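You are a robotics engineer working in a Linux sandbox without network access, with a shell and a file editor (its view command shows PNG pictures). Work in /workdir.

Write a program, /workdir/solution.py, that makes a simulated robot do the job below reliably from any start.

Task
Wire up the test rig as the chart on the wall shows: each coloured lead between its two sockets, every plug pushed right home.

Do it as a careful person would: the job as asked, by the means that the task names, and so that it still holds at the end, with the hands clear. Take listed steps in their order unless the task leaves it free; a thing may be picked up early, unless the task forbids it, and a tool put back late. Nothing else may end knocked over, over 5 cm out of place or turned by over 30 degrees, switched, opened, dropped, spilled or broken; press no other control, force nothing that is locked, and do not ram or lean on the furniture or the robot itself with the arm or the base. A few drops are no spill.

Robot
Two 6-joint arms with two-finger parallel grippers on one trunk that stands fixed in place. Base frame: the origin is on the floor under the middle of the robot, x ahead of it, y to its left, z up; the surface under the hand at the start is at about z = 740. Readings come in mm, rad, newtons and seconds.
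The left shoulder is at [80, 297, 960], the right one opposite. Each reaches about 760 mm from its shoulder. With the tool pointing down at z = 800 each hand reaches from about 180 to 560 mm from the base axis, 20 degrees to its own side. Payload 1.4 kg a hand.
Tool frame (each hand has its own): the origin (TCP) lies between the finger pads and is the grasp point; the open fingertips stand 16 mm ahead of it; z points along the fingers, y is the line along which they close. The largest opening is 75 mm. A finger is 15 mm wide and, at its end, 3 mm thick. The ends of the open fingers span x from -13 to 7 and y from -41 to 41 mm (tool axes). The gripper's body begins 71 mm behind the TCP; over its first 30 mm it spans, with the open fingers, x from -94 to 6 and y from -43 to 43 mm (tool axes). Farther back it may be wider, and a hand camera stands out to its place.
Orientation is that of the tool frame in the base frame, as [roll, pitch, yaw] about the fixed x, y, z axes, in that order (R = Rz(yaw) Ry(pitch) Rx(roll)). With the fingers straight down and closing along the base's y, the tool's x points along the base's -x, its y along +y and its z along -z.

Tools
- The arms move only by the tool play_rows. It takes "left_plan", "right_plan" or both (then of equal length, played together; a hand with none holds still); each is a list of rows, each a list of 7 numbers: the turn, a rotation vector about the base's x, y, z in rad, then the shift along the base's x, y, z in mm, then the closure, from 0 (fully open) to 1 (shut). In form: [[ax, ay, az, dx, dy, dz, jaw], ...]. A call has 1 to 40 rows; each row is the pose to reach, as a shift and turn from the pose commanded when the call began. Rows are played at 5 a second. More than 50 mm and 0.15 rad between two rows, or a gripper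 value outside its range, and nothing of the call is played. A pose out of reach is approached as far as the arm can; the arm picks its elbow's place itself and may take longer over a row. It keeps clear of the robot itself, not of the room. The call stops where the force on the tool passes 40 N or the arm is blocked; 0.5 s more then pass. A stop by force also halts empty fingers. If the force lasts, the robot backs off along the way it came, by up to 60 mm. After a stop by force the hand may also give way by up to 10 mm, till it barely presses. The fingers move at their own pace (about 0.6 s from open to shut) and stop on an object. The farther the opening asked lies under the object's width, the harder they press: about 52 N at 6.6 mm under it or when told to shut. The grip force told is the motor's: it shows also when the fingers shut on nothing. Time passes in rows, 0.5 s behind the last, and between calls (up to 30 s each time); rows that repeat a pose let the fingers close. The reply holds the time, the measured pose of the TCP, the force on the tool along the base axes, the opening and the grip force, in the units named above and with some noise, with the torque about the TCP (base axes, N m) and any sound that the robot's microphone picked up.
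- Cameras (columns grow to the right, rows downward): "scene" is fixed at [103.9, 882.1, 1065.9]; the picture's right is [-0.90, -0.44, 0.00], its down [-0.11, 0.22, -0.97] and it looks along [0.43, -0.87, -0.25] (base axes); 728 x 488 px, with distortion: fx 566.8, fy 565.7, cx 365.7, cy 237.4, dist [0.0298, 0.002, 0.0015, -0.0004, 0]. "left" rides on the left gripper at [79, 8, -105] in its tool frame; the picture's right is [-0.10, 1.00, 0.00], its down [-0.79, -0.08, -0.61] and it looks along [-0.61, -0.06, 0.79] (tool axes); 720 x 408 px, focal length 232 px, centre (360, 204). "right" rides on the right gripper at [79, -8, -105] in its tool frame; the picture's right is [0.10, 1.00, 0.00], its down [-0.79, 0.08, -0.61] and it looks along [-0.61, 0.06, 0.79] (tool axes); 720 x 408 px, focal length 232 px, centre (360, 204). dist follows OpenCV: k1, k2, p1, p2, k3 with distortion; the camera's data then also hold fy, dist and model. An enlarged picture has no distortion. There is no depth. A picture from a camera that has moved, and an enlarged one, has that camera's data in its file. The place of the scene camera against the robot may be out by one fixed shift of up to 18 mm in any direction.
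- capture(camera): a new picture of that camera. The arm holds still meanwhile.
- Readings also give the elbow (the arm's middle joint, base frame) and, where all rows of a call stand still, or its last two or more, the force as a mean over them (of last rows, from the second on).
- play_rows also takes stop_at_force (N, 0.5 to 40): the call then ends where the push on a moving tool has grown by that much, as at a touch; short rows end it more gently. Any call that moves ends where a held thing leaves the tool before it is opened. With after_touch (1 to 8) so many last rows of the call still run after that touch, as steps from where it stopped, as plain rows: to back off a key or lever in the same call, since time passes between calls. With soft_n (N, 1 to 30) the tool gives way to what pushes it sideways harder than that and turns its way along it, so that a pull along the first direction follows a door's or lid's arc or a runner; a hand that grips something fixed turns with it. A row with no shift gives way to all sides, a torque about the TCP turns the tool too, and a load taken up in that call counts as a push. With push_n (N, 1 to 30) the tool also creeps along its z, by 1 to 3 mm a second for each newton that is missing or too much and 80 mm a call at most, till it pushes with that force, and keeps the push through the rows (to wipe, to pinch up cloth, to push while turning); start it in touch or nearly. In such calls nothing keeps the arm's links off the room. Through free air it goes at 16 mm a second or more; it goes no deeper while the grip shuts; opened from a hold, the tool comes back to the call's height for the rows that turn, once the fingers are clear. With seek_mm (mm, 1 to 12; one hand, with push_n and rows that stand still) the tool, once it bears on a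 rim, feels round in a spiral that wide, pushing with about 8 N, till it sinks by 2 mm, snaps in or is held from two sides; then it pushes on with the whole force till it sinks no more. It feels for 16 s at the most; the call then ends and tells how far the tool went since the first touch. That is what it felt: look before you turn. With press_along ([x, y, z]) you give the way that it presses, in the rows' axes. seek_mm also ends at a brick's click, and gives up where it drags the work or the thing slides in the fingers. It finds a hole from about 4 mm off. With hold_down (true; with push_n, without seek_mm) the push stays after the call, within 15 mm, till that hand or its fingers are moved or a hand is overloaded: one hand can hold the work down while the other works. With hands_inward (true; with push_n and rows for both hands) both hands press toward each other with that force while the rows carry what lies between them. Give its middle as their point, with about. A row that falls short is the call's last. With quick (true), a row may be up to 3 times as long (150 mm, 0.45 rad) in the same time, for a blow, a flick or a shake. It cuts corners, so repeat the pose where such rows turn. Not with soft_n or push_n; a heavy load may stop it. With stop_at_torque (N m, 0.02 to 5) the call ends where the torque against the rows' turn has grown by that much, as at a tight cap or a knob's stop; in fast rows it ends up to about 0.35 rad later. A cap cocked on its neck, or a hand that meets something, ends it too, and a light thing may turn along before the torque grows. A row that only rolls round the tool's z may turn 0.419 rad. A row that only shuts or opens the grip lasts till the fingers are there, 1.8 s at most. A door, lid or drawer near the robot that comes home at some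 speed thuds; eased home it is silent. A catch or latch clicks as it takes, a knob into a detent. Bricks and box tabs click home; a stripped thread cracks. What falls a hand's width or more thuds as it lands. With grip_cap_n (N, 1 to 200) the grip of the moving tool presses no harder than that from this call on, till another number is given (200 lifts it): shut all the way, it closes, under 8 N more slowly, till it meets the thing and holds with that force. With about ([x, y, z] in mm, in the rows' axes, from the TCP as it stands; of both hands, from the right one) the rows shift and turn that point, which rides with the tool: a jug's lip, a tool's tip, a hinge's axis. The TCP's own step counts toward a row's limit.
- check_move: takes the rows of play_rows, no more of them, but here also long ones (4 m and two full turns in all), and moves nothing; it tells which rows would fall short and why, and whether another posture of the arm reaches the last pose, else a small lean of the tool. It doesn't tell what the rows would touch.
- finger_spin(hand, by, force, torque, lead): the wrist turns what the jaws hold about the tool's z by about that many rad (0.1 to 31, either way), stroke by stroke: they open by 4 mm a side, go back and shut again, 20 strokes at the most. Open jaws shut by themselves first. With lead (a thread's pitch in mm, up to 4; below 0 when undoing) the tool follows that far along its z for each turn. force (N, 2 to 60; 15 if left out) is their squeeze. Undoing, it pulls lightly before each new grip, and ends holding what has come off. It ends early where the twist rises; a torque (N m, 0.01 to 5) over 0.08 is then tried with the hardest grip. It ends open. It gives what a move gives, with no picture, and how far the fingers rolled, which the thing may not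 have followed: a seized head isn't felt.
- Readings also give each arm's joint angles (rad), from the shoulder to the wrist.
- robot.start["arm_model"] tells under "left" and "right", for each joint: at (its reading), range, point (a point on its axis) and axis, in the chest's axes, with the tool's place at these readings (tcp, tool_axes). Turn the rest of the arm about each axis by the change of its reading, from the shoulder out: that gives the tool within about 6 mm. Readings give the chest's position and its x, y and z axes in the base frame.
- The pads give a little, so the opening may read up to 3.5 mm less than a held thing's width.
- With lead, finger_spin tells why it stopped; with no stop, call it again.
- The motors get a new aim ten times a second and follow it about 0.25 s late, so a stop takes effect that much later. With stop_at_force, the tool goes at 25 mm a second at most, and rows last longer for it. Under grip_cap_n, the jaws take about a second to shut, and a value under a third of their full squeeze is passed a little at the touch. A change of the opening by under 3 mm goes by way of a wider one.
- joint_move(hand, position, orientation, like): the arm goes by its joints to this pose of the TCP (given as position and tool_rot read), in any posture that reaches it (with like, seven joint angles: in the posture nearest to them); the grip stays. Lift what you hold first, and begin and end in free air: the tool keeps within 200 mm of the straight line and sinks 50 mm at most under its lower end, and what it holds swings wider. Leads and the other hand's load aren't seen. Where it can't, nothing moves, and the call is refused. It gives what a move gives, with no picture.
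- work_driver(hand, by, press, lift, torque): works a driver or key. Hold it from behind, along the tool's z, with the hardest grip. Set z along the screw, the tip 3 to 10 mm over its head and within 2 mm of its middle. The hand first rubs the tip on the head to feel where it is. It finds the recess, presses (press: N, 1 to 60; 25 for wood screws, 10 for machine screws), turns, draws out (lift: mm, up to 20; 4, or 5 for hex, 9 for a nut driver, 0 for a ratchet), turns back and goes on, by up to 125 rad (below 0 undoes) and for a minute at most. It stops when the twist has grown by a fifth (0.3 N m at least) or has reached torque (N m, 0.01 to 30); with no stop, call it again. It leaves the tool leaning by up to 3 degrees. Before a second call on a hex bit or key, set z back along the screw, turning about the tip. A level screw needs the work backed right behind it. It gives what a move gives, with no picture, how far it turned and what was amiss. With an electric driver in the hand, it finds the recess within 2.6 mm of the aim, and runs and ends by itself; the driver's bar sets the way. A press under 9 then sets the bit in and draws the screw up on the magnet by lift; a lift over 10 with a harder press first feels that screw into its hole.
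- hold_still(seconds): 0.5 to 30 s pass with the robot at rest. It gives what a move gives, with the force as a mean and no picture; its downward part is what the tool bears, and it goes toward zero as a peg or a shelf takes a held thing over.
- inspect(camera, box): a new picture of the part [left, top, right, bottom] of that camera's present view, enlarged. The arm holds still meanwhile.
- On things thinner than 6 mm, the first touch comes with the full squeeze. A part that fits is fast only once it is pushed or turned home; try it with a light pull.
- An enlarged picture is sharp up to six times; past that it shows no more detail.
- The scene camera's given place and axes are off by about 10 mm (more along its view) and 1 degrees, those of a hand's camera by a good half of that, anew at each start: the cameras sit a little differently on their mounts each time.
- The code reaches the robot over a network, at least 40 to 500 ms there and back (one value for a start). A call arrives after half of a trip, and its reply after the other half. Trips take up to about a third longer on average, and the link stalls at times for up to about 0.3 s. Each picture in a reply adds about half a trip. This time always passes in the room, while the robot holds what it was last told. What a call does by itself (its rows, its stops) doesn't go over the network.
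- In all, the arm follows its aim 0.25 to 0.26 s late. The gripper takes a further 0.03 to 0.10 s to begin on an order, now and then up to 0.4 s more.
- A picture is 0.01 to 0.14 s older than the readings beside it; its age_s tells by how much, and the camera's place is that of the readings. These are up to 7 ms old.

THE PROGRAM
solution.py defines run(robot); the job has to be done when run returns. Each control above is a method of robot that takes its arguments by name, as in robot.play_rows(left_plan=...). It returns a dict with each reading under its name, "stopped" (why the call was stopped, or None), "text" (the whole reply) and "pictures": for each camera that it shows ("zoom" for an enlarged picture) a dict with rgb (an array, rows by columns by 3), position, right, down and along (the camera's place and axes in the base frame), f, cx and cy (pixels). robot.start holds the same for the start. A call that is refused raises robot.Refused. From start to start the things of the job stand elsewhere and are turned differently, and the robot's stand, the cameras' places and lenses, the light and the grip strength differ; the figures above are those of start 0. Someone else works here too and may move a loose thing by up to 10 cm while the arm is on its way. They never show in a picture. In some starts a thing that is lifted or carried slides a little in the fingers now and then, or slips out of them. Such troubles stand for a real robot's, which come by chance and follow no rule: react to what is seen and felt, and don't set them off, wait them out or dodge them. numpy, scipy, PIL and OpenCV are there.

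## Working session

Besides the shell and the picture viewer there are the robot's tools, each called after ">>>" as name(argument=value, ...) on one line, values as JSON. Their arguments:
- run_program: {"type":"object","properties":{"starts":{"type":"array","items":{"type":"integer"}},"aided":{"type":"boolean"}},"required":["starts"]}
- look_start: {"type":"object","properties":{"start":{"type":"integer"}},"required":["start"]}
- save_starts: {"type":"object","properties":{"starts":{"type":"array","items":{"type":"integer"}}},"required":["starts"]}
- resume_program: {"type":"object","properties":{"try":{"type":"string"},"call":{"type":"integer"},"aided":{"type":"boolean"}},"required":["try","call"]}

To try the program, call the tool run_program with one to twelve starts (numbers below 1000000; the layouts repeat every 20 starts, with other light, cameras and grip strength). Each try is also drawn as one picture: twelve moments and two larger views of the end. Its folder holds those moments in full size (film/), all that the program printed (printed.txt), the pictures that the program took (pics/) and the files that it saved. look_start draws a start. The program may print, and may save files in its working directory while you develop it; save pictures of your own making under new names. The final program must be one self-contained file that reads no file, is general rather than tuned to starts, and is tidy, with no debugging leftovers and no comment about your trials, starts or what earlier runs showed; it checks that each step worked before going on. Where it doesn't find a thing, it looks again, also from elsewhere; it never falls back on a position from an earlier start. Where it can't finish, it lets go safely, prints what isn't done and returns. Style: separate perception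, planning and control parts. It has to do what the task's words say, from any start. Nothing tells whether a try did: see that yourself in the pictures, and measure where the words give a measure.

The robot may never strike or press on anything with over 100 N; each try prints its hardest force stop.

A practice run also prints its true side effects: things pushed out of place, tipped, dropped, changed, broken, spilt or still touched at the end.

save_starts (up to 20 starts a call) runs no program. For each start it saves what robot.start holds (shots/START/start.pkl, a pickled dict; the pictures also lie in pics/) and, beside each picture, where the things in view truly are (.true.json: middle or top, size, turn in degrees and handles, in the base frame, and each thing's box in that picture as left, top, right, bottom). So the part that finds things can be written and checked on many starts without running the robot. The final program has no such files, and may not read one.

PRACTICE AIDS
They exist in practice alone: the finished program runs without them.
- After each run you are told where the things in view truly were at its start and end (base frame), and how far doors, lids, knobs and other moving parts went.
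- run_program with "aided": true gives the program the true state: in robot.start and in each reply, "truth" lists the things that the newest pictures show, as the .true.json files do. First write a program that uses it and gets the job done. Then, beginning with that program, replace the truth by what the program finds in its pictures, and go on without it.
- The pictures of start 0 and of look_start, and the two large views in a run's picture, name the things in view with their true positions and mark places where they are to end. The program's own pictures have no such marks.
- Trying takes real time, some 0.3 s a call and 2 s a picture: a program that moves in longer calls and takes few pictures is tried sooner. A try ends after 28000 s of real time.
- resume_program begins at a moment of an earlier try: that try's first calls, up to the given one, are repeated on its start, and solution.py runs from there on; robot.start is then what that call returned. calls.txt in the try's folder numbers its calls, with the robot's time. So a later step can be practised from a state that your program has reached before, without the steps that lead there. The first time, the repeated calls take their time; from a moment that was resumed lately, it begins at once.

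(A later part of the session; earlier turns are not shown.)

```bash
cd /workdir; cat src/m_job.py
```

```text
# ----------------------------------------------------------------------------------------------
# Control: the job
# ----------------------------------------------------------------------------------------------

@dataclass
class Load:
    """A plug in the hand: as it lay before, and its frame in the tool's."""
    plug: Plug
    held: np.ndarray


class Job:
    HOME_GAP = 2.0                               # a plug that looks farther out is pushed again
    FEELERS = [(0, 0), (0, 2), (2, 0.5), (-2, 0.5), (0, -2), (0, 4), (0, 0), (2, 3), (-2, 3), (2, -2), (-2, -2),
               (0, -4), (0, 6), (4, 1), (-4, 1)]  # where the pin tries for the hole, across and upward

    def __init__(self, robot):
        self.arms = [Arm(robot, side) for side in ("left", "right")]
        self.busy = None                         # the one arm that is over the bench
        self.load = None
        self.panel, self.bench = Panel(), Bench()
        self.wiring = {}                         # colour -> its two sockets
        self.plugged = set()                     # the sockets that have their plugs

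    def open_sockets(self, colour):
        return [socket for socket in self.wiring[colour] if socket not in self.plugged]

    def loops(self):
        return [pair for colour, pair in self.wiring.items() if not self.open_sockets(colour)]

    # -- getting about --

    def travel(self, arm, goal):
        """Go to a goal by way of a height that clears all leads. Empty fingers close, to catch none."""
        self.use(arm)
        here = arm.tool
        step = difference(goal, here)
        near = np.linalg.norm(step[:2]) < 40 and np.linalg.norm(step[3:]) < 0.7
        ways = [] if near else [at_height(end, TRAVEL_HEIGHT) for end in (here, goal) if end[2, 3] < TRAVEL_HEIGHT]
        arm.move(*ways, goal, opening=None if self.load else IDLE_OPENING)

    def park(self, arm):
        rest = arm.from_base(hand_pose((330, 500 * arm.outward, 970), 0, np.radians(15)))
        arm.move(at_height(arm.tool, max(arm.tool[2, 3], 180)), rest)

    def use(self, arm):
        if self.busy not in (None, arm):
            self.park(self.busy)
        self.busy = arm

    def arm_for(self, place):
        return min(self.arms, key=lambda arm: strain(arm, place) - 120 * (arm is self.busy))

    # -- looking --

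    def look(self, arm):
        view = arm.snap()
        locate(arm, view, self.panel)
        return view

    def look_down(self, arm, position, colours):
        """Look at the bench under the hand, for the loose plugs of these colours."""
        self.travel(arm, within_reach(arm, hand_pose(position, 0, np.radians(8))))
        self.bench.note(self.look(arm), {colour: len(self.open_sockets(colour)) for colour in colours})

    def overview(self, y, colours, x=-140.0):
        self.look_down(self.arm_for((x, y, 0)), (x, y, 190), colours)

    def search(self, colour):
        """Look over the bench until a loose plug of this colour is found."""
        here = self.busy.tool[1, 3]
        for x in (-140, -60, -230):
            for y in sorted((230, 60, -110, -280, -450), key=lambda y: abs(y - here)):
                self.overview(y, [colour], x)
                if self.bench.lying[colour]:
                    return
        raise Trouble(f"no loose {colour} plug is to be seen")

    def read_wiring(self, arm):
        for x, y, z, tilt in ((-70, -40, 350, 70), (-120, 0, 370, 72), (-60, -80, 330, 78)):
            self.travel(arm, within_reach(arm, hand_pose((x, y, z), 0, np.radians(tilt))))
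            wiring = read_chart(arm.zoom([(140, 230, 350), (140, -380, 350)], 360))
            if wiring:
                self.wiring = wiring
                return
        raise Trouble("the chart can't be read")

    def examine(self, arm, plug):
        """Look at a plug from above and from behind. Returns it as it really lies, or None."""
        colour = plug.colour
        self.look_down(arm, (min(plug.place[0] + 10, -40), plug.place[1], TRAVEL_HEIGHT), [colour])
        near = [seen for seen in self.bench.lying[colour]
                if seen is not plug and np.linalg.norm(seen.place - plug.place) < 60]
        if not near:
            self.bench.forget(plug)
            return None
        plug = min(near, key=lambda seen: np.linalg.norm(seen.place - plug.place))
        views = [arm.zoom(plug.place, 200)]
        behind = hand_pose(apply(plug.frame, (-20, 0, 70)), np.clip(plug.yaw, -0.7, 0.7), np.radians(35))
        self.travel(arm, within_reach(arm, behind))
        self.look(arm)
        views.append(arm.zoom([plug.place, plug.place + 35 * unit(views[0].eye - plug.place)], 260))
        frame, share = plug_in_space([(view, likeness(view)[colour]) for view in views], plug.frame)
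        if share < 0.35:
            self.bench.forget(plug)
            return None
        return Plug(colour, frame, plug.score)

    def inspect(self, socket):
        """Look at a socket from above: how its plug sits in it, as a gap and a roll, or None."""
        arm = self.arm_for(SOCKETS[socket])
        goal = within_reach(arm, hand_pose((-45, SOCKETS[socket, 1], TRAVEL_HEIGHT), 0, np.radians(18)))
        self.travel(arm, goal)
        self.look(arm)
        gap, roll, clearness = seated_plug(arm.zoom(in_socket(socket)[:3, 3], 180), socket)
        return (gap, roll) if clearness > 0.45 else None

    # -- handling a plug --

    def pick(self, arm, plug, hold):
        """Come down with closed fingers, which part any leads above the plug, and grasp it."""
        goal = plug.frame @ hold
        above = shifted(goal, 15 * Z)
        self.travel(arm, shifted(above, 12 * Z))
        arm.settle(above, FINGERTIP * Z, 1.5, pace=8)
        arm.grip(PICK_OPENING)
        arm.move(shifted(goal, -Z), pace=5, touching=True)
        held = centred(inverse(arm.tool) @ plug.frame)
        if np.linalg.norm((held - inverse(hold))[:3, 3]) > 6.5:
            self.release(arm)
            raise Trouble(f"the fingers do not get round the {plug.colour} plug")
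        arm.grip(0)
        width = arm.opening
        if not 9.0 < width < 12.8:
            self.release(arm)
            raise Trouble(f"the fingers shut to {width:.1f} mm on the {plug.colour} plug")
        self.bench.forget(plug)
        self.load = Load(plug, held)

    def release(self, arm):
        """Open the fingers and lift them off the plug, along the pads."""
        arm.grip(RELEASE_OPENING)
        self.load = None
        across = arm.tool[:3, 1]
        arm.move(shifted(arm.tool, 40 * unit(Z - across * across[2])), pace=15)

    def check_load(self, arm):
        if arm.opening < 8:
            raise Trouble(f"the {self.load.plug.colour} plug slipped out of the fingers")

    def lay_down(self, arm, spot):
        goal = spot @ inverse(self.load.held)
        self.travel(arm, shifted(goal, 15 * Z))
        self.check_load(arm)
        arm.move(shifted(goal, 0.5 * Z), pace=5, touching=True)
        colour = self.load.plug.colour
        self.bench.lying[colour].insert(0, Plug(colour, spot))
        self.release(arm)

    def insert(self, arm, socket):
        """Bring the plug in the hand to a socket, feel for the hole and push it home."""
        expected = self.load.held
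        seat = seat_for(arm, socket, inverse(expected), self.plugged)
        if seat is None:
            raise Trouble(f"the {arm.side} arm does not reach {SOCKET_NAMES[socket]} with this hold")
        self.travel(arm, shifted(seat, -(PIN_LENGTH + 14) * X) @ inverse(expected))
        self.check_load(arm)
        self.look(arm)
        frame = arm.tool @ expected
        seen = inverse(arm.tool) @ held_plug(arm.zoom(frame[:3, 3], 160), frame)
        agree = np.linalg.norm(apply(seen, PIN_TIP) - apply(expected, PIN_TIP)) < 2
        longer = 0.0                             # how much farther than thought the pin stands out
        for (across, upward), held in itertools.product(self.FEELERS, [seen] if agree else [seen, expected]):
            held = held @ pose(position=X * longer)
            depth = self.feel(arm, seat @ pose(position=(0, across, upward)) @ inverse(held), apply(held, PIN_TIP))
            if depth > 4.0:
                depth = self.push_home(arm, apply(held, PIN_TIP))
                if arm.heard_snap or depth > 10:
                    self.plugged.add(socket)
                    self.release(arm)
                    return
            self.check_load(arm)
            longer -= 0.6 * depth
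        raise Trouble(f"the {self.load.plug.colour} plug does not find {SOCKET_NAMES[socket]}")

    def feel(self, arm, home, tip):
        """Push the pin gently toward the tool pose `home`. Returns how deep its tip got."""
        start = shifted(home, -PIN_LENGTH * X)
        if apply(arm.tool, tip)[0] > -2:
            arm.move(shifted(arm.tool, -X * (apply(arm.tool, tip)[0] + 4)), pace=8, touching=True)
        arm.settle(shifted(start, -4 * X), tip, 0.8, pace=8)
        depths, forces = [-2.5, -1, 0.5, 2, 3.5, 5, 6, 6, 6, 6, 6], [0, 0, 0, 2, 4, 6, 8, 8, 8, 4, 0]
        arm.push([shifted(start, depth * X) for depth in depths], forces, tip)
        return apply(arm.tool, tip)[0]

    def push_home(self, arm, tip):
        """Push harder and harder until the plug snaps in. Returns how deep its tip got."""
        arm.heard_snap = False
        for force in (18.0, 24.0, 30.0):
            start = arm.tool
            rest = max(0.0, PIN_LENGTH - apply(start, tip)[0])
            shares = np.array([0.3, 0.6, 0.8, 0.95, 1, 1, 1, 0.6, 0.2, 0, 0])
            arm.push([shifted(start, X * rest * min(1, (k + 1) / 5)) for k in range(len(shares))], force * shares, tip)
            if arm.heard_snap or (force > 20 and apply(arm.tool, tip)[0] < 7):
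                break
        return apply(arm.tool, tip)[0]

    def recover(self):
        """After a trouble: put down what the hand holds, and get clear."""
        arm = self.busy
        if self.load and arm.opening > 8:
            plug = self.load.plug
            try:
                arm.move(shifted(arm.tool, -X * np.clip(apply(arm.tool @ self.load.held, PIN_TIP)[0] + 15, 0, 30)),
                         pace=8, touching=True)
                return self.lay_down(arm, level_frame([*plug.place[:2], BODY[2]], plug.yaw))
            except Trouble as trouble:
                print(trouble)
        if self.load or arm.tool[2, 3] < 60:
            self.release(arm)

    # -- the steps of the job --

    def persist(self, step, tries):
        """Repeat a step until it tells that it is done."""
        for _ in range(tries):
            try:
                if step():
                    return True
            except Trouble as trouble:
                print(trouble)
                self.recover()
        return False

    def fetch(self, plug, plan):
        """Examine a plug and run the errand that `plan` has for it."""
        errand = plan(plug)
        arm = errand.arm if errand else self.arm_for(plug.place)
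        plug = self.examine(arm, plug)
        if plug is None:
            return
        errand = plan(plug)
        if errand is None:
            self.bench.forget(plug)
            raise Trouble(f"no arm can take the {plug.colour} plug")
        self.pick(errand.arm, plug, errand.hold)
        if errand.socket is None:
            self.lay_down(errand.arm, errand.spot)
        else:
            self.insert(errand.arm, errand.socket)

    def lay_aside(self, colour, y, loops):
        """Take one more step toward having a lead's plugs lie beside these loops, around this y."""
        plugs = self.bench.lying[colour]
        covered = [plug for plug in plugs if clearance(plug.place[1], loops) < LOOP_MARGIN]
        if not covered:
            return True
        plug = min(covered, key=lambda plug: abs(plug.place[1] - y))
        others = [other.place[1] for other in plugs if other is not plug]
        side = np.sign(y - (others[0] if others else plug.place[1])) * Schedule.PLUGS[1]
        self.fetch(plug, lambda plug: laying_errand(self.arms, plug, y + side, loops, self.bench, self.plugged))
        self.look_down(self.busy, (-110, (2 * y + plug.place[1]) / 3, 160), [colour])
        return False

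    def wire(self, colour):
        """Take one more step toward having both plugs of a lead in their sockets."""
        if self.open_sockets(colour):
            if not self.bench.lying[colour]:
                self.search(colour)
            plug, socket = min(itertools.product(self.bench.lying[colour], self.open_sockets(colour)),
                               key=lambda pair: abs(pair[0].place[1] - SOCKETS[pair[1], 1]))
            self.fetch(plug, lambda plug: socket_errand(self.arms, plug, socket, self.loops(), self.bench, self.plugged))
            if socket in self.plugged and not self.busy.heard_snap:
                self.persist(lambda: self.make_sure(colour, socket), 3)
        return not self.open_sockets(colour)

    def make_sure(self, colour, socket):
        """Look whether a socket's plug is home; if it stands out, push it in again."""
        sitting = self.inspect(socket)
        if sitting is None:
            self.plugged.discard(socket)
            return True
        gap, roll = sitting
        if gap < self.HOME_GAP:
            return True
        hold = grasp(TILTS[0])
        for arm in sorted(self.arms, key=lambda arm: strain(arm, SOCKETS[socket])):
            seat = seat_for(arm, socket, hold, self.plugged)
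            if seat is not None:
                self.pick(arm, Plug(colour, shifted(seat, -gap * X)), hold)
                self.push_home(arm, apply(self.load.held, PIN_TIP))
                self.release(arm)
                break
        return False

    def schedule(self, colours):
        lying = {colour: np.array([plug.place[1] for plug in self.bench.lying[colour]]
                                  or [SOCKETS[self.wiring[colour], 1].mean()]) for colour in colours}
        return Schedule(self.wiring, lying, inverse(self.busy.calibration.rig())[1, 3])

    def next_lead(self, left):
        """Clear the place for the next of the leads that are left, and wire it. Returns its colour."""
        self.overview(SOCKETS[self.wiring[self.schedule(left).order[0]], 1].mean(), left)
        schedule = self.schedule(left)
        colour = schedule.order[0]
        for other, y in schedule.moves.get(colour, {}).items():
            loops = self.loops() + [self.wiring[c] for c in schedule.order[:schedule.order.index(other)]]
            self.persist(lambda: self.lay_aside(other, y, loops), 6)
        self.persist(lambda: self.wire(colour), 12)
        return colour

    def prepare(self):
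        left, right = self.arms
        self.use(left)
        survey(left, self.panel, 210)
        self.park(right)
        self.read_wiring(left)
        self.look_down(left, (-140, 120, 190), COLOURS)
        self.use(right)
        survey(right, self.panel, min(-90, apply(left.calibration.rig(), (0, -220, 0))[1]))
        self.look_down(right, (-140, -260, 190), COLOURS)

    def check_all(self):
        """Make sure of every plug. Returns the sockets whose plugs could not be seen to be home."""
        colours = {socket: colour for colour, pair in self.wiring.items() for socket in pair}
        sure = {socket for socket in sorted(self.plugged, reverse=self.busy.outward < 0)
                if self.persist(lambda: self.make_sure(colours[socket], socket), 4)}
        return sorted(set(colours) - (sure & self.plugged))

    def run(self):
        self.prepare()
        for _ in range(3):
            left = [colour for colour in COLOURS if self.open_sockets(colour)]
            while left:
                left.remove(self.next_lead(left))
            missing = self.check_all()
            if not missing:
                break
        self.park(self.busy)
        print("All leads are wired." if not missing else f"Not done: {', '.join(SOCKET_NAMES[s] for s in missing)}")


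def run(robot):
    Job(robot).run()
```

```bash
cd /workdir; cat src/g_plan.py src/f_held.py
```

```text
# ----------------------------------------------------------------------------------------------
# Planning: poses and holds
# ----------------------------------------------------------------------------------------------

FINGERS_DOWN = np.diag([-1.0, 1.0, -1.0])
TILTS = np.radians([40.0, 32.0, 24.0])           # the fingers lean forward, so the palm clears the boxes
IDLE_OPENING, PICK_OPENING, RELEASE_OPENING = 3.0, 24.0, 20.0
TRAVEL_HEIGHT = 115.0
PIN_TIP = X * (BODY[0] + PIN_LENGTH)
CAMERA_HOUSING = [(x, y, z) for x in (60, 105) for y in (-30, 30) for z in (-90, -130)]


def hand_pose(position, yaw, tilt):
    """A tool pose whose fingers point down, tilted forward and then turned about the vertical."""
    return pose(turn(Z * yaw) @ turn(-Y * tilt) @ FINGERS_DOWN, position)


def at_height(matrix, height):
    return shifted(matrix, Z * (height - matrix[2, 3]))


def grasp(tilt, reverse=False):
    """The tool's pose in a plug's frame, with the fingertips level with the plug's underside."""
    back = 7.0 + FINGERTIP[2] * np.sin(tilt)
    height = FINGERTIP[2] * np.cos(tilt) + FINGERTIP[0] * abs(np.sin(tilt)) + 0.8 - BODY[2]
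    return level_frame((0, 0, 0), np.pi * reverse) @ hand_pose((-back, 0, height), 0, tilt)


def hand_points(opening):
    corners = [np.array(part, float) for part in finger_parts(opening) + [PALM, CAMERA_HOUSING]]
    return np.concatenate([((2 * part + part[:, None]) / 3).reshape(-1, 3) for part in corners])


def clear_of_rig(tool, plugged=(), opening=PICK_OPENING):
    """Whether the hand keeps clear of the bench, the boxes with their knobs and these sockets' plugs."""
    x, y, z = apply(tool, hand_points(opening)).T
    hits = z < -3
    for middle, width, top, _ in BOXES.values():
        hits |= (np.abs(y - middle) < width / 2 + 5) & (((x > -5) & (z < top + 5)) | ((x > 10) & (z < 110)))
    for socket in plugged:
        hits |= (x > -30) & (np.abs(y - SOCKETS[socket, 1]) < 7) & (np.abs(z - SOCKET_HEIGHT) < 7)
    return not hits.any()


def within_reach(arm, goal):
    """The goal, moved toward the arm's own side and away from its shoulder as far as need be."""
    for shift in sorted(itertools.product(range(0, 121, 30), range(0, 400, 20)), key=np.linalg.norm):
        moved = shifted(goal, [shift[0], shift[1] * arm.outward, 0])
        if arm.reaches(moved) and clear_of_rig(moved):
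            return moved
    raise Trouble(f"the {arm.side} arm does not get near {goal[:3, 3].round()}")


def can_pick(arm, frame, hold, plugged):
    tool = frame @ hold
    return clear_of_rig(tool, plugged) and arm.reaches(tool, at_height(tool, TRAVEL_HEIGHT))


def seat_for(arm, socket, hold, plugged):
    """The frame in which an arm can push a plug home, or None. Rolling the plug lengthens its reach."""
    for spare, roll in itertools.product((25.0, 0.0), np.radians([0, 10, 20, 30])):
        seat = in_socket(socket, 0.0, -arm.outward * roll)
        tool = seat @ hold
        beyond = shifted(tool, -spare * arm.outward * Y)
        if (clear_of_rig(tool, set(plugged) - {socket}, RELEASE_OPENING)
                and arm.reaches(shifted(beyond, 10 * X), at_height(shifted(beyond, -30 * X), TRAVEL_HEIGHT))):
            return seat
    return None


def strain(arm, place):
    """How far an arm has to reach across, to prefer the nearer arm."""
    return max(0.0, 100.0 - arm.outward * apply(arm.calibration.rig(), place)[1])


# ----------------------------------------------------------------------------------------------
# Planning: errands
# ----------------------------------------------------------------------------------------------

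LOOP_MARGIN = 25.0                               # a plug has to lie this far beside a finished lead


@dataclass
class Errand:
    """An arm takes a plug with a hold and brings it to a socket, or else to a spot on the bench."""
    arm: object
    hold: np.ndarray
    socket: int = None
    spot: np.ndarray = None


def clearance(y, loops):
    """How far this y lies beside the loops that hang between these pairs of sockets."""
    gaps = [np.maximum(SOCKETS[pair, 1].min() - y, y - SOCKETS[pair, 1].max()) for pair in loops]
    return np.min(gaps + [np.full(np.shape(y), np.inf)], axis=0)


def direct_errand(arms, frame, socket, plugged):
    """How one arm can bring a plug to the socket, or None."""
    for hold in map(grasp, TILTS):
        able = [arm for arm in arms
                if can_pick(arm, frame, hold, plugged) and seat_for(arm, socket, hold, plugged) is not None]
        if able:
            arm = min(able, key=lambda arm: strain(arm, frame[:3, 3]) + strain(arm, SOCKETS[socket]))
            return Errand(arm, hold, socket)
    return None


def laying_errand(arms, plug, y, loops, bench, plugged, serves=lambda spot: True):
    """How an arm can lay a plug down on a free spot near this y that serves the purpose, or None."""
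    spots = np.array([level_frame((x, y + aside, BODY[2]), yaw) for x in np.arange(-80, -201, -20)
                      for aside in np.arange(-300, 301, 10) for yaw in np.radians([0, -25, 25, -50, 50, -90, 90])])
    xs, ys, yaws = spots[:, 0, 3], spots[:, 1, 3], np.arctan2(spots[:, 1, 0], spots[:, 0, 0])
    trailing = np.clip((ys - plug.place[1]) / 400, -0.5, 0.5)
    costs = (500 * bench.clutter(spots) + 40 * np.abs(yaws - trailing) + np.abs(ys - y) + 0.3 * np.abs(xs + 100)
             + 10 * np.clip(LOOP_MARGIN + 6 - clearance(ys, loops), 0, 30))
    takes = [(arm, grasp(tilt, reverse)) for reverse in (False, True) for tilt in np.radians([40, 25, 10])
             for arm in sorted(arms, key=lambda arm: strain(arm, plug.place) + strain(arm, Y * y))
             if can_pick(arm, plug.frame, grasp(tilt, reverse), plugged)]
    second_best = None
    for arm, hold in takes[:3]:
        overreach = np.array([max(0.0, strain(arm, spot[:3, 3]) - 220) for spot in spots])
        for spot in spots[np.argsort(costs + 3 * overreach)[:250]]:
            if can_pick(arm, spot, hold, plugged):
                if serves(spot):
                    return Errand(arm, hold, spot=spot)
                second_best = second_best or Errand(arm, hold, spot=spot)
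    return second_best


def socket_errand(arms, plug, socket, loops, bench, plugged):
    """The next errand on a plug's way to its socket, or None."""
    def direct(frame):
        return direct_errand(arms, frame, socket, plugged)

    return direct(plug.frame) or laying_errand(arms, plug, SOCKETS[socket, 1], loops, bench, plugged, direct)


# ----------------------------------------------------------------------------------------------
# Planning: the order of the leads
# ----------------------------------------------------------------------------------------------

class Schedule:
    """An order of work in which no finished lead comes to hang over plugs that are still to be taken.

    Leads that would be in the way are laid aside first. Only the places along the bench count here.
    """

    BERTHS = np.arange(-520.0, 296.0, 5.0)       # where the middle of a lead may be laid
    PLUGS = np.array([-18.0, 18.0])              # its plugs then lie to either side
    PICK_REACH, PUSH_REACH = 115.0, 170.0        # how far an arm works beyond the robot's middle

    def __init__(self, wiring, lying, robot_y):
        """lying: the plugs' ys for each lead that is left to do."""
        self.wiring, self.lying, self.robot_y = wiring, lying, robot_y
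        self.finished = [colour for colour in wiring if colour not in lying]
        self.shade = {colour: clearance(self.BERTHS, [pair]) < LOOP_MARGIN + self.PLUGS[1] + 3
                      for colour, pair in wiring.items()}
        self.cost = np.inf
        for order in itertools.permutations(lying):
            self.consider(order)

    def drag(self, start, end):
        """The cost of carrying a plug so far that it drags the other one after it."""
        return np.abs(end - start) / 1000 + (np.maximum(np.abs(end - start) - 180, 0) / 80) ** 2

    def one_arm(self, start, end, reach):
        start, end = start - self.robot_y, end - self.robot_y
        return ((start > -self.PICK_REACH) & (end > -reach)) | ((start < self.PICK_REACH) & (end < reach))

    def wiring_cost(self, colour, y, shaded):
        """A hand-over by way of the bench costs more where finished leads hang over it."""
        ends = SOCKETS[self.wiring[colour], 1]
        room = (~shaded & (np.abs(self.BERTHS - self.robot_y) < self.PICK_REACH)).any()
        return (np.minimum(*(self.drag(y, end) for end in ends))
                + sum(~self.one_arm(y, end, self.PUSH_REACH) for end in ends) * (1.2 if room else 5.0))

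    def consider(self, order):
        """Play an order through, and keep it if it is the best so far."""
        shades = np.cumsum([np.zeros(len(self.BERTHS))] + [self.shade[c] for c in self.finished + list(order)], 0)
        shaded = dict(zip(order, shades[len(self.finished):] > 0))
        ys, cost, moves = dict(self.lying), 0.0, {}
        for i, colour in enumerate(order):
            for other in order[i + 1:]:
                if clearance(ys[other], [self.wiring[colour]]).min() >= LOOP_MARGIN:
                    continue
                start = np.mean(ys[other])
                neighbours = np.concatenate([ys[c] for c in order[i:] if c != other])
                barred = (shaded[other] | ~self.one_arm(start, self.BERTHS, self.PICK_REACH)
                          | (np.abs(self.BERTHS - neighbours[:, None]) < self.PLUGS[1] + 30).any(0))
                costs = np.where(barred, np.inf, 2 + self.drag(start, self.BERTHS))
                best = np.argmin(costs + self.wiring_cost(other, self.BERTHS, shaded[other]))
                cost += min(costs[best], 12.0)
                if costs[best] < 12:
                    ys[other] = self.BERTHS[best] + self.PLUGS
                    moves.setdefault(colour, {})[other] = self.BERTHS[best]
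            cost += self.wiring_cost(colour, np.mean(ys[colour]), shaded[colour])
            if cost >= self.cost:
                return
        self.cost, self.order, self.moves = cost, order, moves
def plug_contrast(view, like, frame):
    """How much more the picture has of a plug's colour inside the body's outline than outside."""
    points, normals = outline(view, frame, 3.0)
    inner, outer = (view.sample(view.project(apply(frame, points + way * normals)), like) for way in (-2, 2))
    return np.nan_to_num(inner - outer, nan=0.3).mean()


def plug_in_space(views, flat):
    """A plug's frame from (view, likeness) pairs, since its cable may hold it off the bench.

    flat: where the first view shows it if it lies flat. Also returns the share of its outline found.
    """
    flat, _ = fit_plug(views[:1], flat, (5, 5, 1e-3, 1e-3, 1e-3, 0.2))
    ray = flat[:3, 3] - views[0][0].eye
    guesses = [(shifted(flat, ray * lift / ray[2]) @ pose(turn(Y * pitch)), 0.002 * lift + 0.1 * abs(pitch))
               for lift in np.arange(0, 48, 1.5) for pitch in np.radians(np.arange(-40, 41, 8))
               if lift > BODY[0] * abs(np.sin(pitch)) - 1]
    frame, _ = max(guesses, key=lambda guess: sum(plug_contrast(*pair, guess[0]) for pair in views) - guess[1])
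    frame, share = fit_plug(views, frame, (3, 3, 2, 0.2, 0.1, 0.15), reaches=(3.0, 2.0, 1.5))
    along = frame[:3, 0]
    across = unit(np.cross(Z, along))
    place = np.maximum(frame[:3, 3], [-np.inf, -np.inf, BODY[2] + BODY[0] * abs(along[2])])
    return pose(np.c_[along, across, np.cross(along, across)], place), share


class Bench:
    """What lies on the bench, as far as the pictures have shown it."""

    def __init__(self):
        self.litter = np.full(BENCH.shape, np.nan, np.float32)
        self.lying = {colour: [] for colour in COLOURS}

    def note(self, view, wanted):
        """Take in a picture. wanted: for each colour, how many of its plugs lie about."""
        likes, points = likeness(view), BENCH.point(*np.indices(BENCH.shape))
        seen = view.sample(view.project(points), sum(likes.values()))
        self.litter = np.where(shows_bench(view, points), seen > 0.6, self.litter).astype(np.float32)

        def whole(plug):
            return shows_bench(view, apply(plug.frame, np.outer((-24, 0, 18), X))).all()

        for colour, count in wanted.items():
            found, known = lying_plugs(view, colour, likes[colour]), self.lying[colour]
            ranked = sorted([plug for plug in found if whole(plug)] + [plug for plug in known if not whole(plug)],
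                            key=lambda plug: -plug.score - 0.1 * (plug in found))
            kept = []
            for plug in ranked + [plug for plug in found if not whole(plug)]:
                if all(np.linalg.norm((plug.place - other.place)[:2]) > 20 for other in kept):
                    kept.append(plug)
            self.lying[colour] = kept[:count]

    def forget(self, plug):
        self.lying[plug.colour] = [other for other in self.lying[plug.colour]
                                   if np.linalg.norm((plug.place - other.place)[:2]) > 15]

    def clutter(self, frames):
        """For each frame, how much lies where a plug and the fingers round it would be."""
        area = np.array([(x, y, 0, 1) for x in np.arange(-30, 29, 3) for y in np.arange(-18, 19, 3)], float)
        return on_bench(self.litter, (frames @ area.T).transpose(0, 2, 1)[..., :3], 0.15).mean(1)


def colour_steps(view, inner, outer, own):
    """How clearly the plug's own colour ends between each inner point and its outer one (0 to 1)."""
    inside, outside = (tint(view.sample(view.project(points)), own) for points in (inner, outer))
    step = np.linalg.norm(inside - outside, axis=-1)
    foreign = [np.linalg.norm(side * np.float32([1, 1, 0.25]), axis=-1) for side in (inside, outside)]
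    return np.nan_to_num(np.tanh(step / 0.2) * (0.6 + 0.4 * np.tanh((foreign[1] - foreign[0]) / 0.1)), nan=0.2)


def rear_ridge(view, frame, shifts):
    """How clearly a plug's lit top ends at its shaded back, for each shift of the plug (0 to 1)."""
    top, back = (np.array([(x, y, z) for y in np.linspace(-4, 4, 9)]) + shifts[:, None]
                 for x, z in ((0.5 - BODY[0], BODY[2] - 0.3), (-BODY[0], BODY[2] - 1.7)))
    step = tint(*(view.sample(view.project(apply(frame, line))) for line in (top, back)))[..., 2]
    return np.nan_to_num(np.tanh(np.maximum(step, 0) / 0.15), nan=0.2).mean(1)


def own_colour(view, frame, profile):
    """A plug's colour, from lines across it at these (x, z) of its frame."""
    points = [[(x, y, z) for x, z in profile for y in np.linspace(-4, 4, 9)]]
    return np.nanmedian(view.sample(view.project(apply(frame, points)))[0], axis=0)


def held_plug(view, frame):
    """Find how high and how steeply a plug sits between the fingers, from its front and rear edges."""
    lifts = np.arange(-10, 10.1, 0.2)
    own = own_colour(view, frame, ((-14, 4), (-14, -2), (-8, 6)))

    def edge(x, z, ys):
        points = np.array([[(x, y, z + lift) for y in ys] for lift in lifts])
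        return colour_steps(view, *(apply(frame, points + Z * way * np.sign(z)) for way in (-0.5, 0.5)), own)

    front = np.sort(edge(BODY[0] - 1, BODY[2], np.linspace(-4, 4, 12)), axis=1)[:, :9].mean(1)
    corners = [edge(1 - BODY[0], -BODY[2], side * np.linspace(3, 4.6, 4)).mean(1) for side in (-1, 1)]
    rear = (0.4 * np.max(corners, axis=0) + 0.25 * np.min(corners, axis=0)
            + 0.35 * rear_ridge(view, frame, np.outer(lifts, Z)))
    front, rear = (ndimage.gaussian_filter1d(profile, 1.5) for profile in (front, rear))
    unlikely = 0.04 * (np.abs(lifts[:, None]) + np.abs(lifts) + np.abs(lifts[:, None] - lifts))
    i, k = np.unravel_index((front[:, None] + rear - unlikely).argmax(), unlikely.shape)
    pitch = np.arctan2(lifts[i] - lifts[k], 2 * BODY[0] - 2)
    return frame @ pose(turn(-Y * pitch), Z * (lifts[i] + lifts[k]) / 2)


def seated_plug(view, socket):
    """How far a socket's plug is from home, its roll, and how clearly its outline shows (0 to 1)."""
    gaps, rolls = np.arange(-1.0, 13.0, 0.25), np.radians(np.arange(-45, 45, 5))
    own = own_colour(view, in_socket(socket), ((-12, 5), (-8, 5), (-4, 5), (0, 5)))
    shifts, scores = -np.outer(gaps, X), []
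    for roll in rolls:
        frame = in_socket(socket, 0.0, roll)
        points, normals = outline(view, frame, 0.7)
        inner, outer = (apply(frame, points + way * normals + shifts[:, None]) for way in (-0.6, 0.6))
        steps, front = colour_steps(view, inner, outer, own), normals[:, 0] > 0.3
        scores.append((steps[:, front].mean(1) + steps[:, ~front].mean(1) + rear_ridge(view, frame, shifts)) / 3)
    scores = ndimage.gaussian_filter1d(scores, 1.5, axis=1)
    k, i = np.unravel_index(scores.argmax(), scores.shape)
    return gaps[i], rolls[k], scores[k, i]
```

```bash
cd /workdir; cat src/k_job.py src/d_plugs.py
```

```text
# ----------------------------------------------------------------------------------------------
# Control: getting to know the place
# ----------------------------------------------------------------------------------------------

def calibrate_camera(arm):
    """Find how the hand's camera sits on its mount, from the fingertips before unlike backgrounds."""
    views = []
    for x, y, z, tilt in ((300, 280, 950, 0), (400, 240, 930, 55), (330, 200, 930, -5), (380, 330, 980, 70),
                          (300, 380, 900, 10)):
        arm.move(arm.from_base(hand_pose((x, y * arm.outward, z), 0, np.radians(tilt))), opening=FULL_OPENING)
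        view = arm.snap((240, 130, 480, 266))
        view.camera, view.hidden[:] = arm.calibration.given_mount, False
        views.append(view)
        marks = fingertip_marks(views) if len(views) > 1 else None
        if marks:
            arm.calibration.take_fingertips(view, marks)
            return
    raise Trouble(f"the {arm.side} camera does not show its fingertips")


def locate(arm, view, panel, keep=True):
    """Put a picture's camera right by the print on the rig. Returns whether that worked."""
    expected = view.camera
    for reach in (15.0, 3.0):
        marks = panel.marks(view, reach)
        if len(marks.points) < 8:
            view.camera = expected
            return False
        arm.calibration.take_rig(view, marks, keep and reach < 5)
    return True


def locate_by_shape(arm, view, panel):
    """Fit a picture's camera to the rings and edges; if they fit, remember the print."""
    arm.calibration.take_rig(view, ring_marks(view), keep=False)
    rings = ring_marks(view)
    marks = rings + edge_marks(view)
    arm.calibration.take_rig(view, marks, keep=False)
    shown = np.isfinite(view.sample(view.project(SOCKETS[:, None] + np.outer((-14, 0, 14), Y)))).all((1, 2)).sum()
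    if (np.abs(rings.misses(view)) < 3).sum() / 2 < max(5, 0.75 * shown):
        return False
    arm.calibration.take_rig(view, marks)
    panel.learn(view)
    return True


def find_rig(arm, panel, middle):
    """Find the rig, looking first from before this y of the base frame."""
    calibration = arm.calibration
    for x, aside, z, tilt in ((370, 0, 890, 32), (350, -80, 870, 36), (330, 70, 900, 30), (400, -40, 850, 38)):
        arm.move(arm.from_base(hand_pose((x, middle + aside * arm.outward, z), 0, np.radians(tilt))))
        view, state = arm.snap(), calibration.state.copy()
        view.camera = calibration.rig() @ view.camera
        marks = find_socket_row(view)
        if marks:
            calibration.state[1] = np.median(view.hit(marks.pixels, 0, state[0])[:, 1] - marks.points[:, 1])
            calibration.take_rig(view, marks, keep=False)
            if locate_by_shape(arm, view, panel):
                return
        calibration.state = state
    raise Trouble(f"the {arm.side} camera does not find the rig")


def survey(arm, panel, middle):
    """Calibrate an arm on the rig, and learn the print on its half from close by."""
    calibrate_camera(arm)
    find_rig(arm, panel, middle)
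    for y, z in ((170, 110), (0, 80)) if arm.outward > 0 else ((-340, 110), (-200, 80)):
        arm.move(within_reach(arm, hand_pose((-90, y, z), 0, np.radians(36))))
        view = arm.snap()
        locate(arm, view, panel, keep=False)
        locate_by_shape(arm, view, panel)


# ----------------------------------------------------------------------------------------------
# Perception: leads and plugs
# ----------------------------------------------------------------------------------------------

# A plug's frame lies in the middle of its body; x points along its pin.
BODY = np.array([14.0, 6.0, 6.0])                # half sizes
ROUNDING, PIN_LENGTH = 1.2, 13.0

# Each material against the bench, lit and shaded: log of red to green, of blue to green, of brightness.
MATERIALS = {
    "green": [(-0.95, -0.30, -0.35), (-0.70, -0.20, -0.80)],
    "red": [(0.88, 0.20, -0.35), (0.68, 0.30, -0.85)],
    "white": [(-0.09, 0.13, 0.55), (-0.06, 0.12, -0.25)],
    "black": [(-0.12, 0.25, -0.60), (-0.15, 0.32, -1.30)],
    "orange": [(0.38, -0.42, 0.00), (0.42, -0.10, -0.60)],
    "yellow": [(0.00, -0.95, 0.05), (0.06, -0.45, -0.55)],
    "blue": [(-0.55, 0.72, -0.15), (-0.40, 0.60, -0.75)],
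    "bench": [(0.00, -0.02, 0.25), (0.00, 0.07, -0.65)],
}
COLOURS = list(MATERIALS)[:-1]
BENCH = Sheet(np.array([-8.0, 420.0, BODY[2]]), -X, -Y, (340, 1040))


@dataclass(eq=False)
class Plug:
    colour: str
    frame: np.ndarray
    score: float = 1.0

    @property
    def place(self):
        return self.frame[:3, 3]

    @property
    def yaw(self):
        return np.arctan2(self.frame[1, 0], self.frame[0, 0])


def level_frame(position, yaw):
    return pose(turn(Z * yaw), position)


def in_socket(socket, gap=0.0, roll=0.0):
    """The frame of a plug on a socket's axis, that far from home."""
    return pose(turn(X * roll), SOCKETS[socket] - X * (BODY[0] + gap))


def centred(held):
    """A plug's frame in the tool's, once the pads have squared it and brought it to their middle."""
    along = unit(held[:3, 0] * [1, 0, 1])
    across = Y * np.sign(held[1, 1])
    return pose(np.c_[along, across, np.cross(along, across)], held[:3, 3] * [1, 0, 1])


def tint(rgb, reference):
    ratio = np.log(rgb + 8) - np.log(reference + 8)
    return np.stack([ratio[..., 0] - ratio[..., 1], ratio[..., 2] - ratio[..., 1], ratio.mean(-1)], -1)


def bench_colour(view):
    patch = view.flatten(Sheet(np.array([-10.0, 320.0, 0.0]), -4 * X, -4 * Y, (60, 240))).reshape(-1, 3)
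    patch = patch[np.isfinite(patch).all(1)]
    if len(patch) < 20:
        raise Trouble("the picture does not show the bench")
    return np.median(patch, axis=0)


def likeness(view, bench=None):
    """For each lead's colour, a picture of how much each pixel looks like it (0 to 1)."""
    weights = np.float32([1, 1, 0.35])
    seen = tint(cv2.GaussianBlur(view.rgb, (0, 0), 0.7), bench_colour(view) if bench is None else bench) * weights
    distances = []
    for lit, shaded in np.float32(list(MATERIALS.values())) * weights:
        offset, span = seen - lit, shaded - lit
        distances.append(((offset - np.clip(offset @ span / (span @ span), 0, 1)[..., None] * span) ** 2).sum(-1))
    nearness = 1 / (np.float32(distances) + 4e-4)
    return dict(zip(COLOURS, nearness / nearness.sum(0)))


def plug_template():
    """Points in a lying plug's frame, their way out of the plug, and how its colour counts there."""
    groups = [(np.linspace(-12, 12, 7), (-4.5, -1.5, 1.5, 4.5), (0, 0), 0.8),
              ((-17, -19.5, -22), (-1.5, 1.5), (0, 0), 0.12),
              ((-25, -28, -31), (0,), (0, 0), 0.08),
              ((17, 20, 23), (-4, 0, 4), (1, 0), -0.3)]
    for side in (-1, 1):
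        groups += [(np.linspace(-12, 12, 5), (9 * side,), (0, side), -0.1),
                   ((-20, -24, -28), (7.5 * side,), (-1, 0.3 * side), -0.07)]
    rows = [(x, y, 0, *out, 0, weight / len(xs) / len(ys)) for xs, ys, out, weight in groups for x in xs for y in ys]
    return np.split(np.array(rows, float), [3, 6], axis=1)


def plug_parts(frame):
    """The body and the sleeve of a plug, as convex parts."""
    corners = np.array(list(itertools.product((-1, 1), repeat=3)))
    return [apply(frame, corners * BODY), apply(frame, corners * (8, 4, 4) - X * (BODY[0] + 6))]


def shows_bench(view, points):
    """Which of these points on the bench the picture shows from steeply enough."""
    steep = np.linalg.norm(points - view.eye, axis=-1) < 2.7 * view.eye[2]
    return steep & np.isfinite(view.sample(view.project(points))[..., 0])


def on_bench(flat, points, unknown):
    """Look up points in a picture that lies on the bench."""
    cells = BENCH.cell(points)[..., ::-1].astype(np.float32)
    values = cv2.remap(flat, cells, None, cv2.INTER_LINEAR, borderValue=np.nan)
    return np.where(np.isnan(values), unknown, values)


def cable_cue(flat, frame):
    """How much more clearly a cable runs on behind a plug than before it (-1 to 1)."""
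    fan = np.array([[(x, y * x / 4, 0) for y in np.linspace(-1, 1, 15)] for x in (32, 36, 40, 44)])
    behind, before = (on_bench(flat, apply(frame, fan * way), 0.0).max(1).mean() for way in (-1, 1))
    return behind - before


def lying_plugs(view, colour, like):
    """The plugs of this colour that lie on the bench, the clearest first."""
    template, outward, weights = plug_template()
    yaws = np.radians(np.arange(-180, 180, 7.5))
    points = BENCH.point(*np.indices(BENCH.shape))
    pixels, shown = view.project(points), shows_bench(view, points)
    plugs = []
    while len(plugs) < 2:
        flat = np.where(shown, view.sample(pixels, like), np.float32(np.nan))
        solid = cv2.blur(np.nan_to_num(flat), (8, 8))[::2, ::2]
        places = points[::2, ::2][solid > max(0.55, np.sort(solid, None)[-3000])]
        if not len(places):
            break
        smear = (places - view.eye) * [1, 1, 0] * BODY[2] / view.eye[2]
        scores = np.empty((len(places), len(yaws)))
        for k, yaw in enumerate(yaws):
            rotation = turn(Z * yaw).T
            aside = np.sign(smear @ (outward @ rotation).T)[..., None] * smear[:, None]
            scores[:, k] = on_bench(flat, places[:, None] + template @ rotation + aside, 0.4) @ weights[:, 0]
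        i, k = np.unravel_index(scores.argmax(), scores.shape)
        if scores[i, k] < 0.5:
            break
        near = np.linalg.norm(places - places[i], axis=1) < 15
        reverse = scores * np.outer(near, np.cos(yaws - yaws[k]) < -0.8)
        both = [Plug(colour, level_frame(places[i], yaws[k]), scores[i, k])
                for i, k in ((i, k), np.unravel_index(reverse.argmax(), scores.shape))]
        plugs.append(max(both, key=lambda plug: plug.score + 0.2 * cable_cue(flat, plug.frame)))
        like = np.where(cover(view, plug_parts(plugs[-1].frame), view.lens[0, 0] / 200), np.float32(0), like)
    return plugs


def outline(view, frame, spacing=1.5):
    """Points on the outline of a plug's body (plug frame), each with its outward normal."""
    eye, inner = apply(inverse(frame), view.eye), BODY - ROUNDING
    points, normals = [], []
    for along in range(3):
        for signs in itertools.product((-1, 1), repeat=2):
            corner = np.insert(signs, along, 0)
            if np.sum((eye * corner > inner)[corner != 0]) != 1:
                continue
            steps = np.linspace(-1, 1, round(2 * inner[along] / spacing)) * (inner[along] - 0.5)
            edge = corner * inner + steps[:, None] * np.eye(3)[along]
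            normal = unit(np.cross(edge - eye, np.eye(3)[along]))
            normal *= np.sign(normal @ corner)[:, None]
            points.append(edge + ROUNDING * normal)
            normals.append(normal)
    points, normals = np.concatenate(points), np.concatenate(normals)
    rays = unit(points - eye)
    sleeve = np.outer(np.linspace(-BODY[0] - 30, -BODY[0], 16), X) - eye
    distance = np.linalg.norm(np.cross(rays[:, None], sleeve), axis=2)
    free = (distance > np.linspace(1.5, 5.5, 16)).all(1) | (points[:, 0] > -BODY[0] + 6)
    return points[free], normals[free]


def fit_plug(views, frame, freedoms, reaches=(5.0, 2.5, 1.5), step=0.25):
    """Fit a plug's frame to its outline in (view, likeness) pairs.

    freedoms: how far it may be off, as shifts and turns along its own axes.
    Returns the frame and the share of the outline that was found.
    """
    freedoms, expected, change, share = np.array(freedoms, float), frame, np.zeros(6), 0.0

    def moved(change):
        return expected @ nudged(np.eye(4), change * freedoms)

    for reach in reaches:
        offsets = np.arange(-reach - 1, reach + 1 + step, step)
        found, total = [], 0
        for view, like in views:
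            points, normals = outline(view, frame)
            lines = apply(frame, points[:, None] + offsets[:, None] * normals[:, None])
            drops = -ndimage.gaussian_filter1d(view.sample(view.project(lines), like), 0.6 / step, axis=1, order=1)
            total += np.isfinite(drops).all(1).sum()
            for point, normal, drop in zip(points, normals, drops):
                place, height = peak(np.nan_to_num(drop) * (1 - 0.4 * (offsets / offsets[-1]) ** 2))
                if height > 0.1 * step and np.isfinite(drop).all():
                    found.append((point, frame[:3, :3] @ normal,
                                  apply(frame, point + normal * (offsets[0] + place[0] * step))))
        if len(found) < 6:
            return frame, 0.0
        points, normals, seen = map(np.array, zip(*found))

        def gaps(change):
            return ((apply(moved(change), points) - seen) * normals).sum(1)

        change = least_squares(lambda c: np.r_[robust(gaps(c) / (0.2 * reach)), c], change, method="lm").x
        frame, share = moved(change), np.sum(np.abs(gaps(change)) < 0.8) / total
    return frame, share
```

```bash
cd /workdir; cat src/c_hand.py; sed -n 1,75p src/b_rig.py
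```

```text
# ----------------------------------------------------------------------------------------------
# Perception: where a hand really is
# ----------------------------------------------------------------------------------------------

FULL_OPENING = 75.0
FINGERTIP = np.array([7.0, 1.5, 16.0])           # a fingertip's rear corner; y counts from the pad
FINGER_PARTS = [                                 # convex parts of a finger; y counts from the pad
    [(7, 0, 16), (7, 3, 16), (-7, 0, 16), (-7, 3, 16), (7, 12, -22), (7, 0, -22), (-40, 0, -22), (-40, 7, -22)],
    [(7, 9, -10), (7, 0, -10), (-28, 0, -10), (7, 0, -66), (7, 30, -66), (-60, 0, -45), (-40, 32, -50),
     (-94, 0, -66), (-94, 30, -66)],
]
PALM = [(x, y, z) for x in (-94, 12) for y in (-50, 50) for z in (-66, -95)]


def finger_parts(opening):
    """The convex parts of both fingers, in the tool frame."""
    return [(np.array(part, float) + Y * opening / 2) * [1, side, 1] for side in (-1, 1) for part in FINGER_PARTS]


def cover(view, parts, margin):
    """The pixels that these convex parts cover, widened by a margin in pixels."""
    mask = np.zeros(view.hidden.shape, np.uint8)
    for part in parts:
        cv2.fillConvexPoly(mask, cv2.convexHull(np.clip(view.project(part), -2e4, 2e4).astype(np.int32)), 1)
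    size = 2 * round(margin) + 1
    return cv2.dilate(mask, np.ones((size, size))) > 0


def fingertip_marks(views):
    """The tips of the open fingers, from pictures before different backgrounds (tool frame)."""
    view = views[0]
    tips = (FINGERTIP + Y * FULL_OPENING / 2) * [[1, -1, 1], [1, 1, 1]]
    expected = view.project(tips)
    across = unit(expected[1] - expected[0])
    upward = np.array([across[1], -across[0]])
    scale = np.linalg.norm(expected[1] - expected[0]) / np.linalg.norm(tips[1] - tips[0])
    light = np.max([cv2.GaussianBlur(v.rgb.max(2), (0, 0), 0.7) for v in views], axis=0)
    dark = (light < (np.percentile(light, 6) + np.percentile(light, 70)) / 2).astype(np.uint8)
    dark = cv2.morphologyEx(dark, cv2.MORPH_OPEN, cv2.getStructuringElement(cv2.MORPH_ELLIPSE, (7, 7)))
    count, labels, stats, middles = cv2.connectedComponentsWithStats(dark)
    fingers = [i for i in range(1, count) if labels[-1].tolist().count(i) > 10 * scale]
    if len(fingers) != 2:
        return None
    found = []
    for i in sorted(fingers, key=lambda i: middles[i, 0]):
        pixels = np.argwhere(labels == i)[:, ::-1]
        height = pixels @ upward
        top = pixels[height > height.max() - 1.2 * scale]
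        if np.ptp(top @ across) > 5.5 * scale:
            return None
        found.append(across * (top @ across).mean() + upward * height.max())
    if abs(unit(found[1] - found[0]) @ upward) > 0.04:
        return None
    return Marks.spots(tips, found, 0.7)


class Chain:
    """An arm's kinematics as its readings tell them, in the base frame."""

    JOINTS = [0, 1, 3, 4, 5, 6]

    def __init__(self, start, side):
        model = start["arm_model"][side]
        self.home, self.limits, points, axes = (np.array(model[key], float)[self.JOINTS]
                                                for key in ("at", "range", "point", "axis"))
        self.points, self.axes = points + start["chest position"], unit(axes)
        self.tool = pose(Rotation.from_matrix(np.transpose(model["tool_axes"])).as_matrix(),
                         np.add(model["tcp"], start["chest position"]))

    def forward(self, joints):
        """The tool's pose and its Jacobian."""
        moved, axes, points = np.eye(4), [], []
        for point, axis, angle in zip(self.points, self.axes, joints - self.home):
            axes.append(moved[:3, :3] @ axis)
            points.append(apply(moved, point))
            rotation = turn(axis * angle)
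            moved = moved @ pose(rotation, point - rotation @ point)
        tool = moved @ self.tool
        return tool, np.c_[np.cross(axes, tool[:3, 3] - points), axes].T

    def solve(self, goal, joints):
        """The joint angles near these that reach the goal, or None."""
        joints = np.array(joints, float)
        for _ in range(40):
            tool, jacobian = self.forward(joints)
            step = np.linalg.lstsq(jacobian, difference(goal, tool), rcond=None)[0]
            size = np.abs(step).max()
            joints += step * min(1.0, 0.3 / max(size, 1e-9))
            if size < 1e-5:
                return joints
        return None

    def slack(self, joints):
        """The least distance of a joint from its limits."""
        return min((joints - self.limits[:, 0]).min(), (self.limits[:, 1] - joints).min())


class Calibration:
    """A running estimate of how an arm's readings relate to the rig (an iterated Kalman filter).

    Its state: the rig's place in the base frame (x, y, z, yaw), the camera's error on its mount,
    the joints' zero errors, and their play, which changes whenever they move.
    """

    RIG, MOUNT, ZERO, PLAY = slice(0, 4), slice(4, 10), slice(10, 16), slice(16, 22)
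    PLAY_SPREAD = np.radians([0.1, 0.1, 0.1, 0.15, 0.2, 0.2])
    SPREAD = np.r_[100, 200, 4, 0.1, 12, 12, 12, 0.012, 0.012, 0.012, 0.01, 0.015, 0.025, 0.04, 0.04, 0.04, PLAY_SPREAD]

    def __init__(self, chain, mount):
        self.chain, self.given_mount = chain, mount
        self.state = np.r_[540.0, 150.0, BENCH_Z, np.zeros(19)]
        self.covariance = np.diag(self.SPREAD ** 2)
        self.joints = chain.home

    def rig(self, state=None):
        x, y, z, yaw = (self.state if state is None else state)[self.RIG]
        return pose(turn(Z * yaw), (x, y, z))

    def mount(self, state=None):
        return nudged(self.given_mount, (self.state if state is None else state)[self.MOUNT])

    def tool(self, joints, state=None):
        state = self.state if state is None else state
        return inverse(self.rig(state)) @ self.chain.forward(joints + state[self.ZERO] + state[self.PLAY])[0]

    def camera(self, joints, state=None):
        return self.tool(joints, state) @ self.mount(state)

    def joints_for(self, tool, near):
        """The readings at which the tool really has this pose, or None."""
        error = self.state[self.ZERO] + self.state[self.PLAY]
        joints = self.chain.solve(self.rig() @ tool, near + error)
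        return None if joints is None else joints - error

    def moved_to(self, joints):
        kept = np.ones(len(self.state))
        kept[self.PLAY] = np.exp(-np.abs(joints - self.joints).max() / 0.5)
        self.state = self.state * kept
        self.covariance = self.covariance * np.outer(kept, kept) + np.diag((1 - kept ** 2) * self.SPREAD ** 2)
        self.joints = joints

    def fitted(self, misses):
        """State and covariance once the measurement misses(state) has been taken in."""
        root = np.linalg.cholesky(self.covariance)
        step = np.zeros(len(self.state))
        for _ in range(6):
            now = misses(self.state + root @ step)
            slopes = np.array([misses(self.state + root @ (step + 1e-4 * way)) - now
                               for way in np.eye(len(step))]).T * 1e4
            for scale in (30.0, 10.0, 4.0, 2.0, 2.0, 2.0):
                change = np.zeros(len(step)) if scale == 30.0 else change
                weights = 1 / (1 + ((now + slopes @ change) / scale) ** 2) if scale < 30 else np.ones(len(now))
                normal = (slopes.T * weights) @ slopes + np.eye(len(step))
                change = np.linalg.solve(normal, -(slopes.T * weights) @ now - step)
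            step += change
            if np.abs(slopes @ change).max() < 0.3:
                break
        return self.state + root @ step, root @ np.linalg.inv(normal) @ root.T

    def take_fingertips(self, view, marks):
        self.state, self.covariance = self.fitted(lambda state: marks.misses(view, self.mount(state)))

    def take_rig(self, view, marks, keep=True):
        """Take in what a picture shows of the rig, and put its camera right."""
        state, covariance = self.fitted(lambda state: marks.misses(view, self.camera(self.joints, state)))
        view.camera = self.camera(self.joints, state)
        if keep:
            self.state, self.covariance = state, covariance


# ----------------------------------------------------------------------------------------------
# Perception: pictures and the rig
# ----------------------------------------------------------------------------------------------

@dataclass
class Sheet:
    """A flat grid of sample points: rows run along `down`, columns along `across`."""
    origin: np.ndarray
    down: np.ndarray
    across: np.ndarray
    shape: tuple

    def point(self, row, column):
        return self.origin + np.multiply.outer(row, self.down) + np.multiply.outer(column, self.across)

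    def cell(self, points):
        offset = np.asarray(points) - self.origin
        return np.stack([offset @ axis / (axis @ axis) for axis in (self.down, self.across)], -1)


def front_sheet(left, right, top, bottom, step, x=0.0):
    """Part of an upright plane, as seen from the robot."""
    shape = round((top - bottom) / step) + 1, round((left - right) / step) + 1
    return Sheet(np.array([x, left, top]), -step * Z, -step * Y, shape)


class View:
    """A picture together with the pose of its camera."""

    def __init__(self, picture, camera):
        self.rgb = np.asarray(picture["rgb"], np.float32)
        self.lens = np.array([[picture["f"], 0, picture["cx"] - 0.5],
                              [0, picture["f"], picture["cy"] - 0.5], [0, 0, 1]])
        self.camera = camera
        self.hidden = np.zeros(self.rgb.shape[:2], bool)

    @property
    def eye(self):
        return self.camera[:3, 3]

    def project(self, points, camera=None):
        camera = self.camera if camera is None else camera
        local = (np.asarray(points, float) - camera[:3, 3]) @ camera[:3, :3] @ self.lens.T
        return local[..., :2] / np.maximum(local[..., 2:], 1e-3)

    def ray(self, pixels):
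        pixels = np.asarray(pixels, float)
        flat = (pixels - self.lens[:2, 2]) / self.lens[0, 0]
        return np.concatenate([flat, np.ones_like(flat[..., :1])], -1) @ self.camera[:3, :3].T

    def hit(self, pixels, axis, level):
        """Where the pixels' rays meet the plane on which that coordinate has that level."""
        ray = self.ray(pixels)
        return self.eye + ray * ((level - self.eye[axis]) / ray[..., axis])[..., None]

    def sample(self, pixels, image=None):
        """The colours at these pixels; NaN where the picture does not show them."""
        image = self.rgb if image is None else image
        spots = np.clip(pixels, -9, 9999).astype(np.float32).reshape(-1, pixels.shape[-2], 2)
        values = cv2.remap(image, spots, None, cv2.INTER_LINEAR, borderMode=cv2.BORDER_REPLICATE)
        blind = cv2.remap(self.hidden.astype(np.uint8), spots, None, cv2.INTER_NEAREST, borderValue=1)
        values[blind > 0] = np.nan
        return values.reshape(pixels.shape[:-1] + image.shape[2:])

    def flatten(self, sheet):
        """The picture as it lies on a sheet."""
        return self.sample(self.project(sheet.point(*np.indices(sheet.shape))))


def peak(scores):
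    """The place of the highest score, finer than a cell, and that score."""
    place = np.array(np.unravel_index(np.argmax(scores), scores.shape))
    best, fine = scores[tuple(place)], place.astype(float)
    for axis, step in enumerate(np.eye(scores.ndim, dtype=int)):
        if not 0 < place[axis] < scores.shape[axis] - 1:
```

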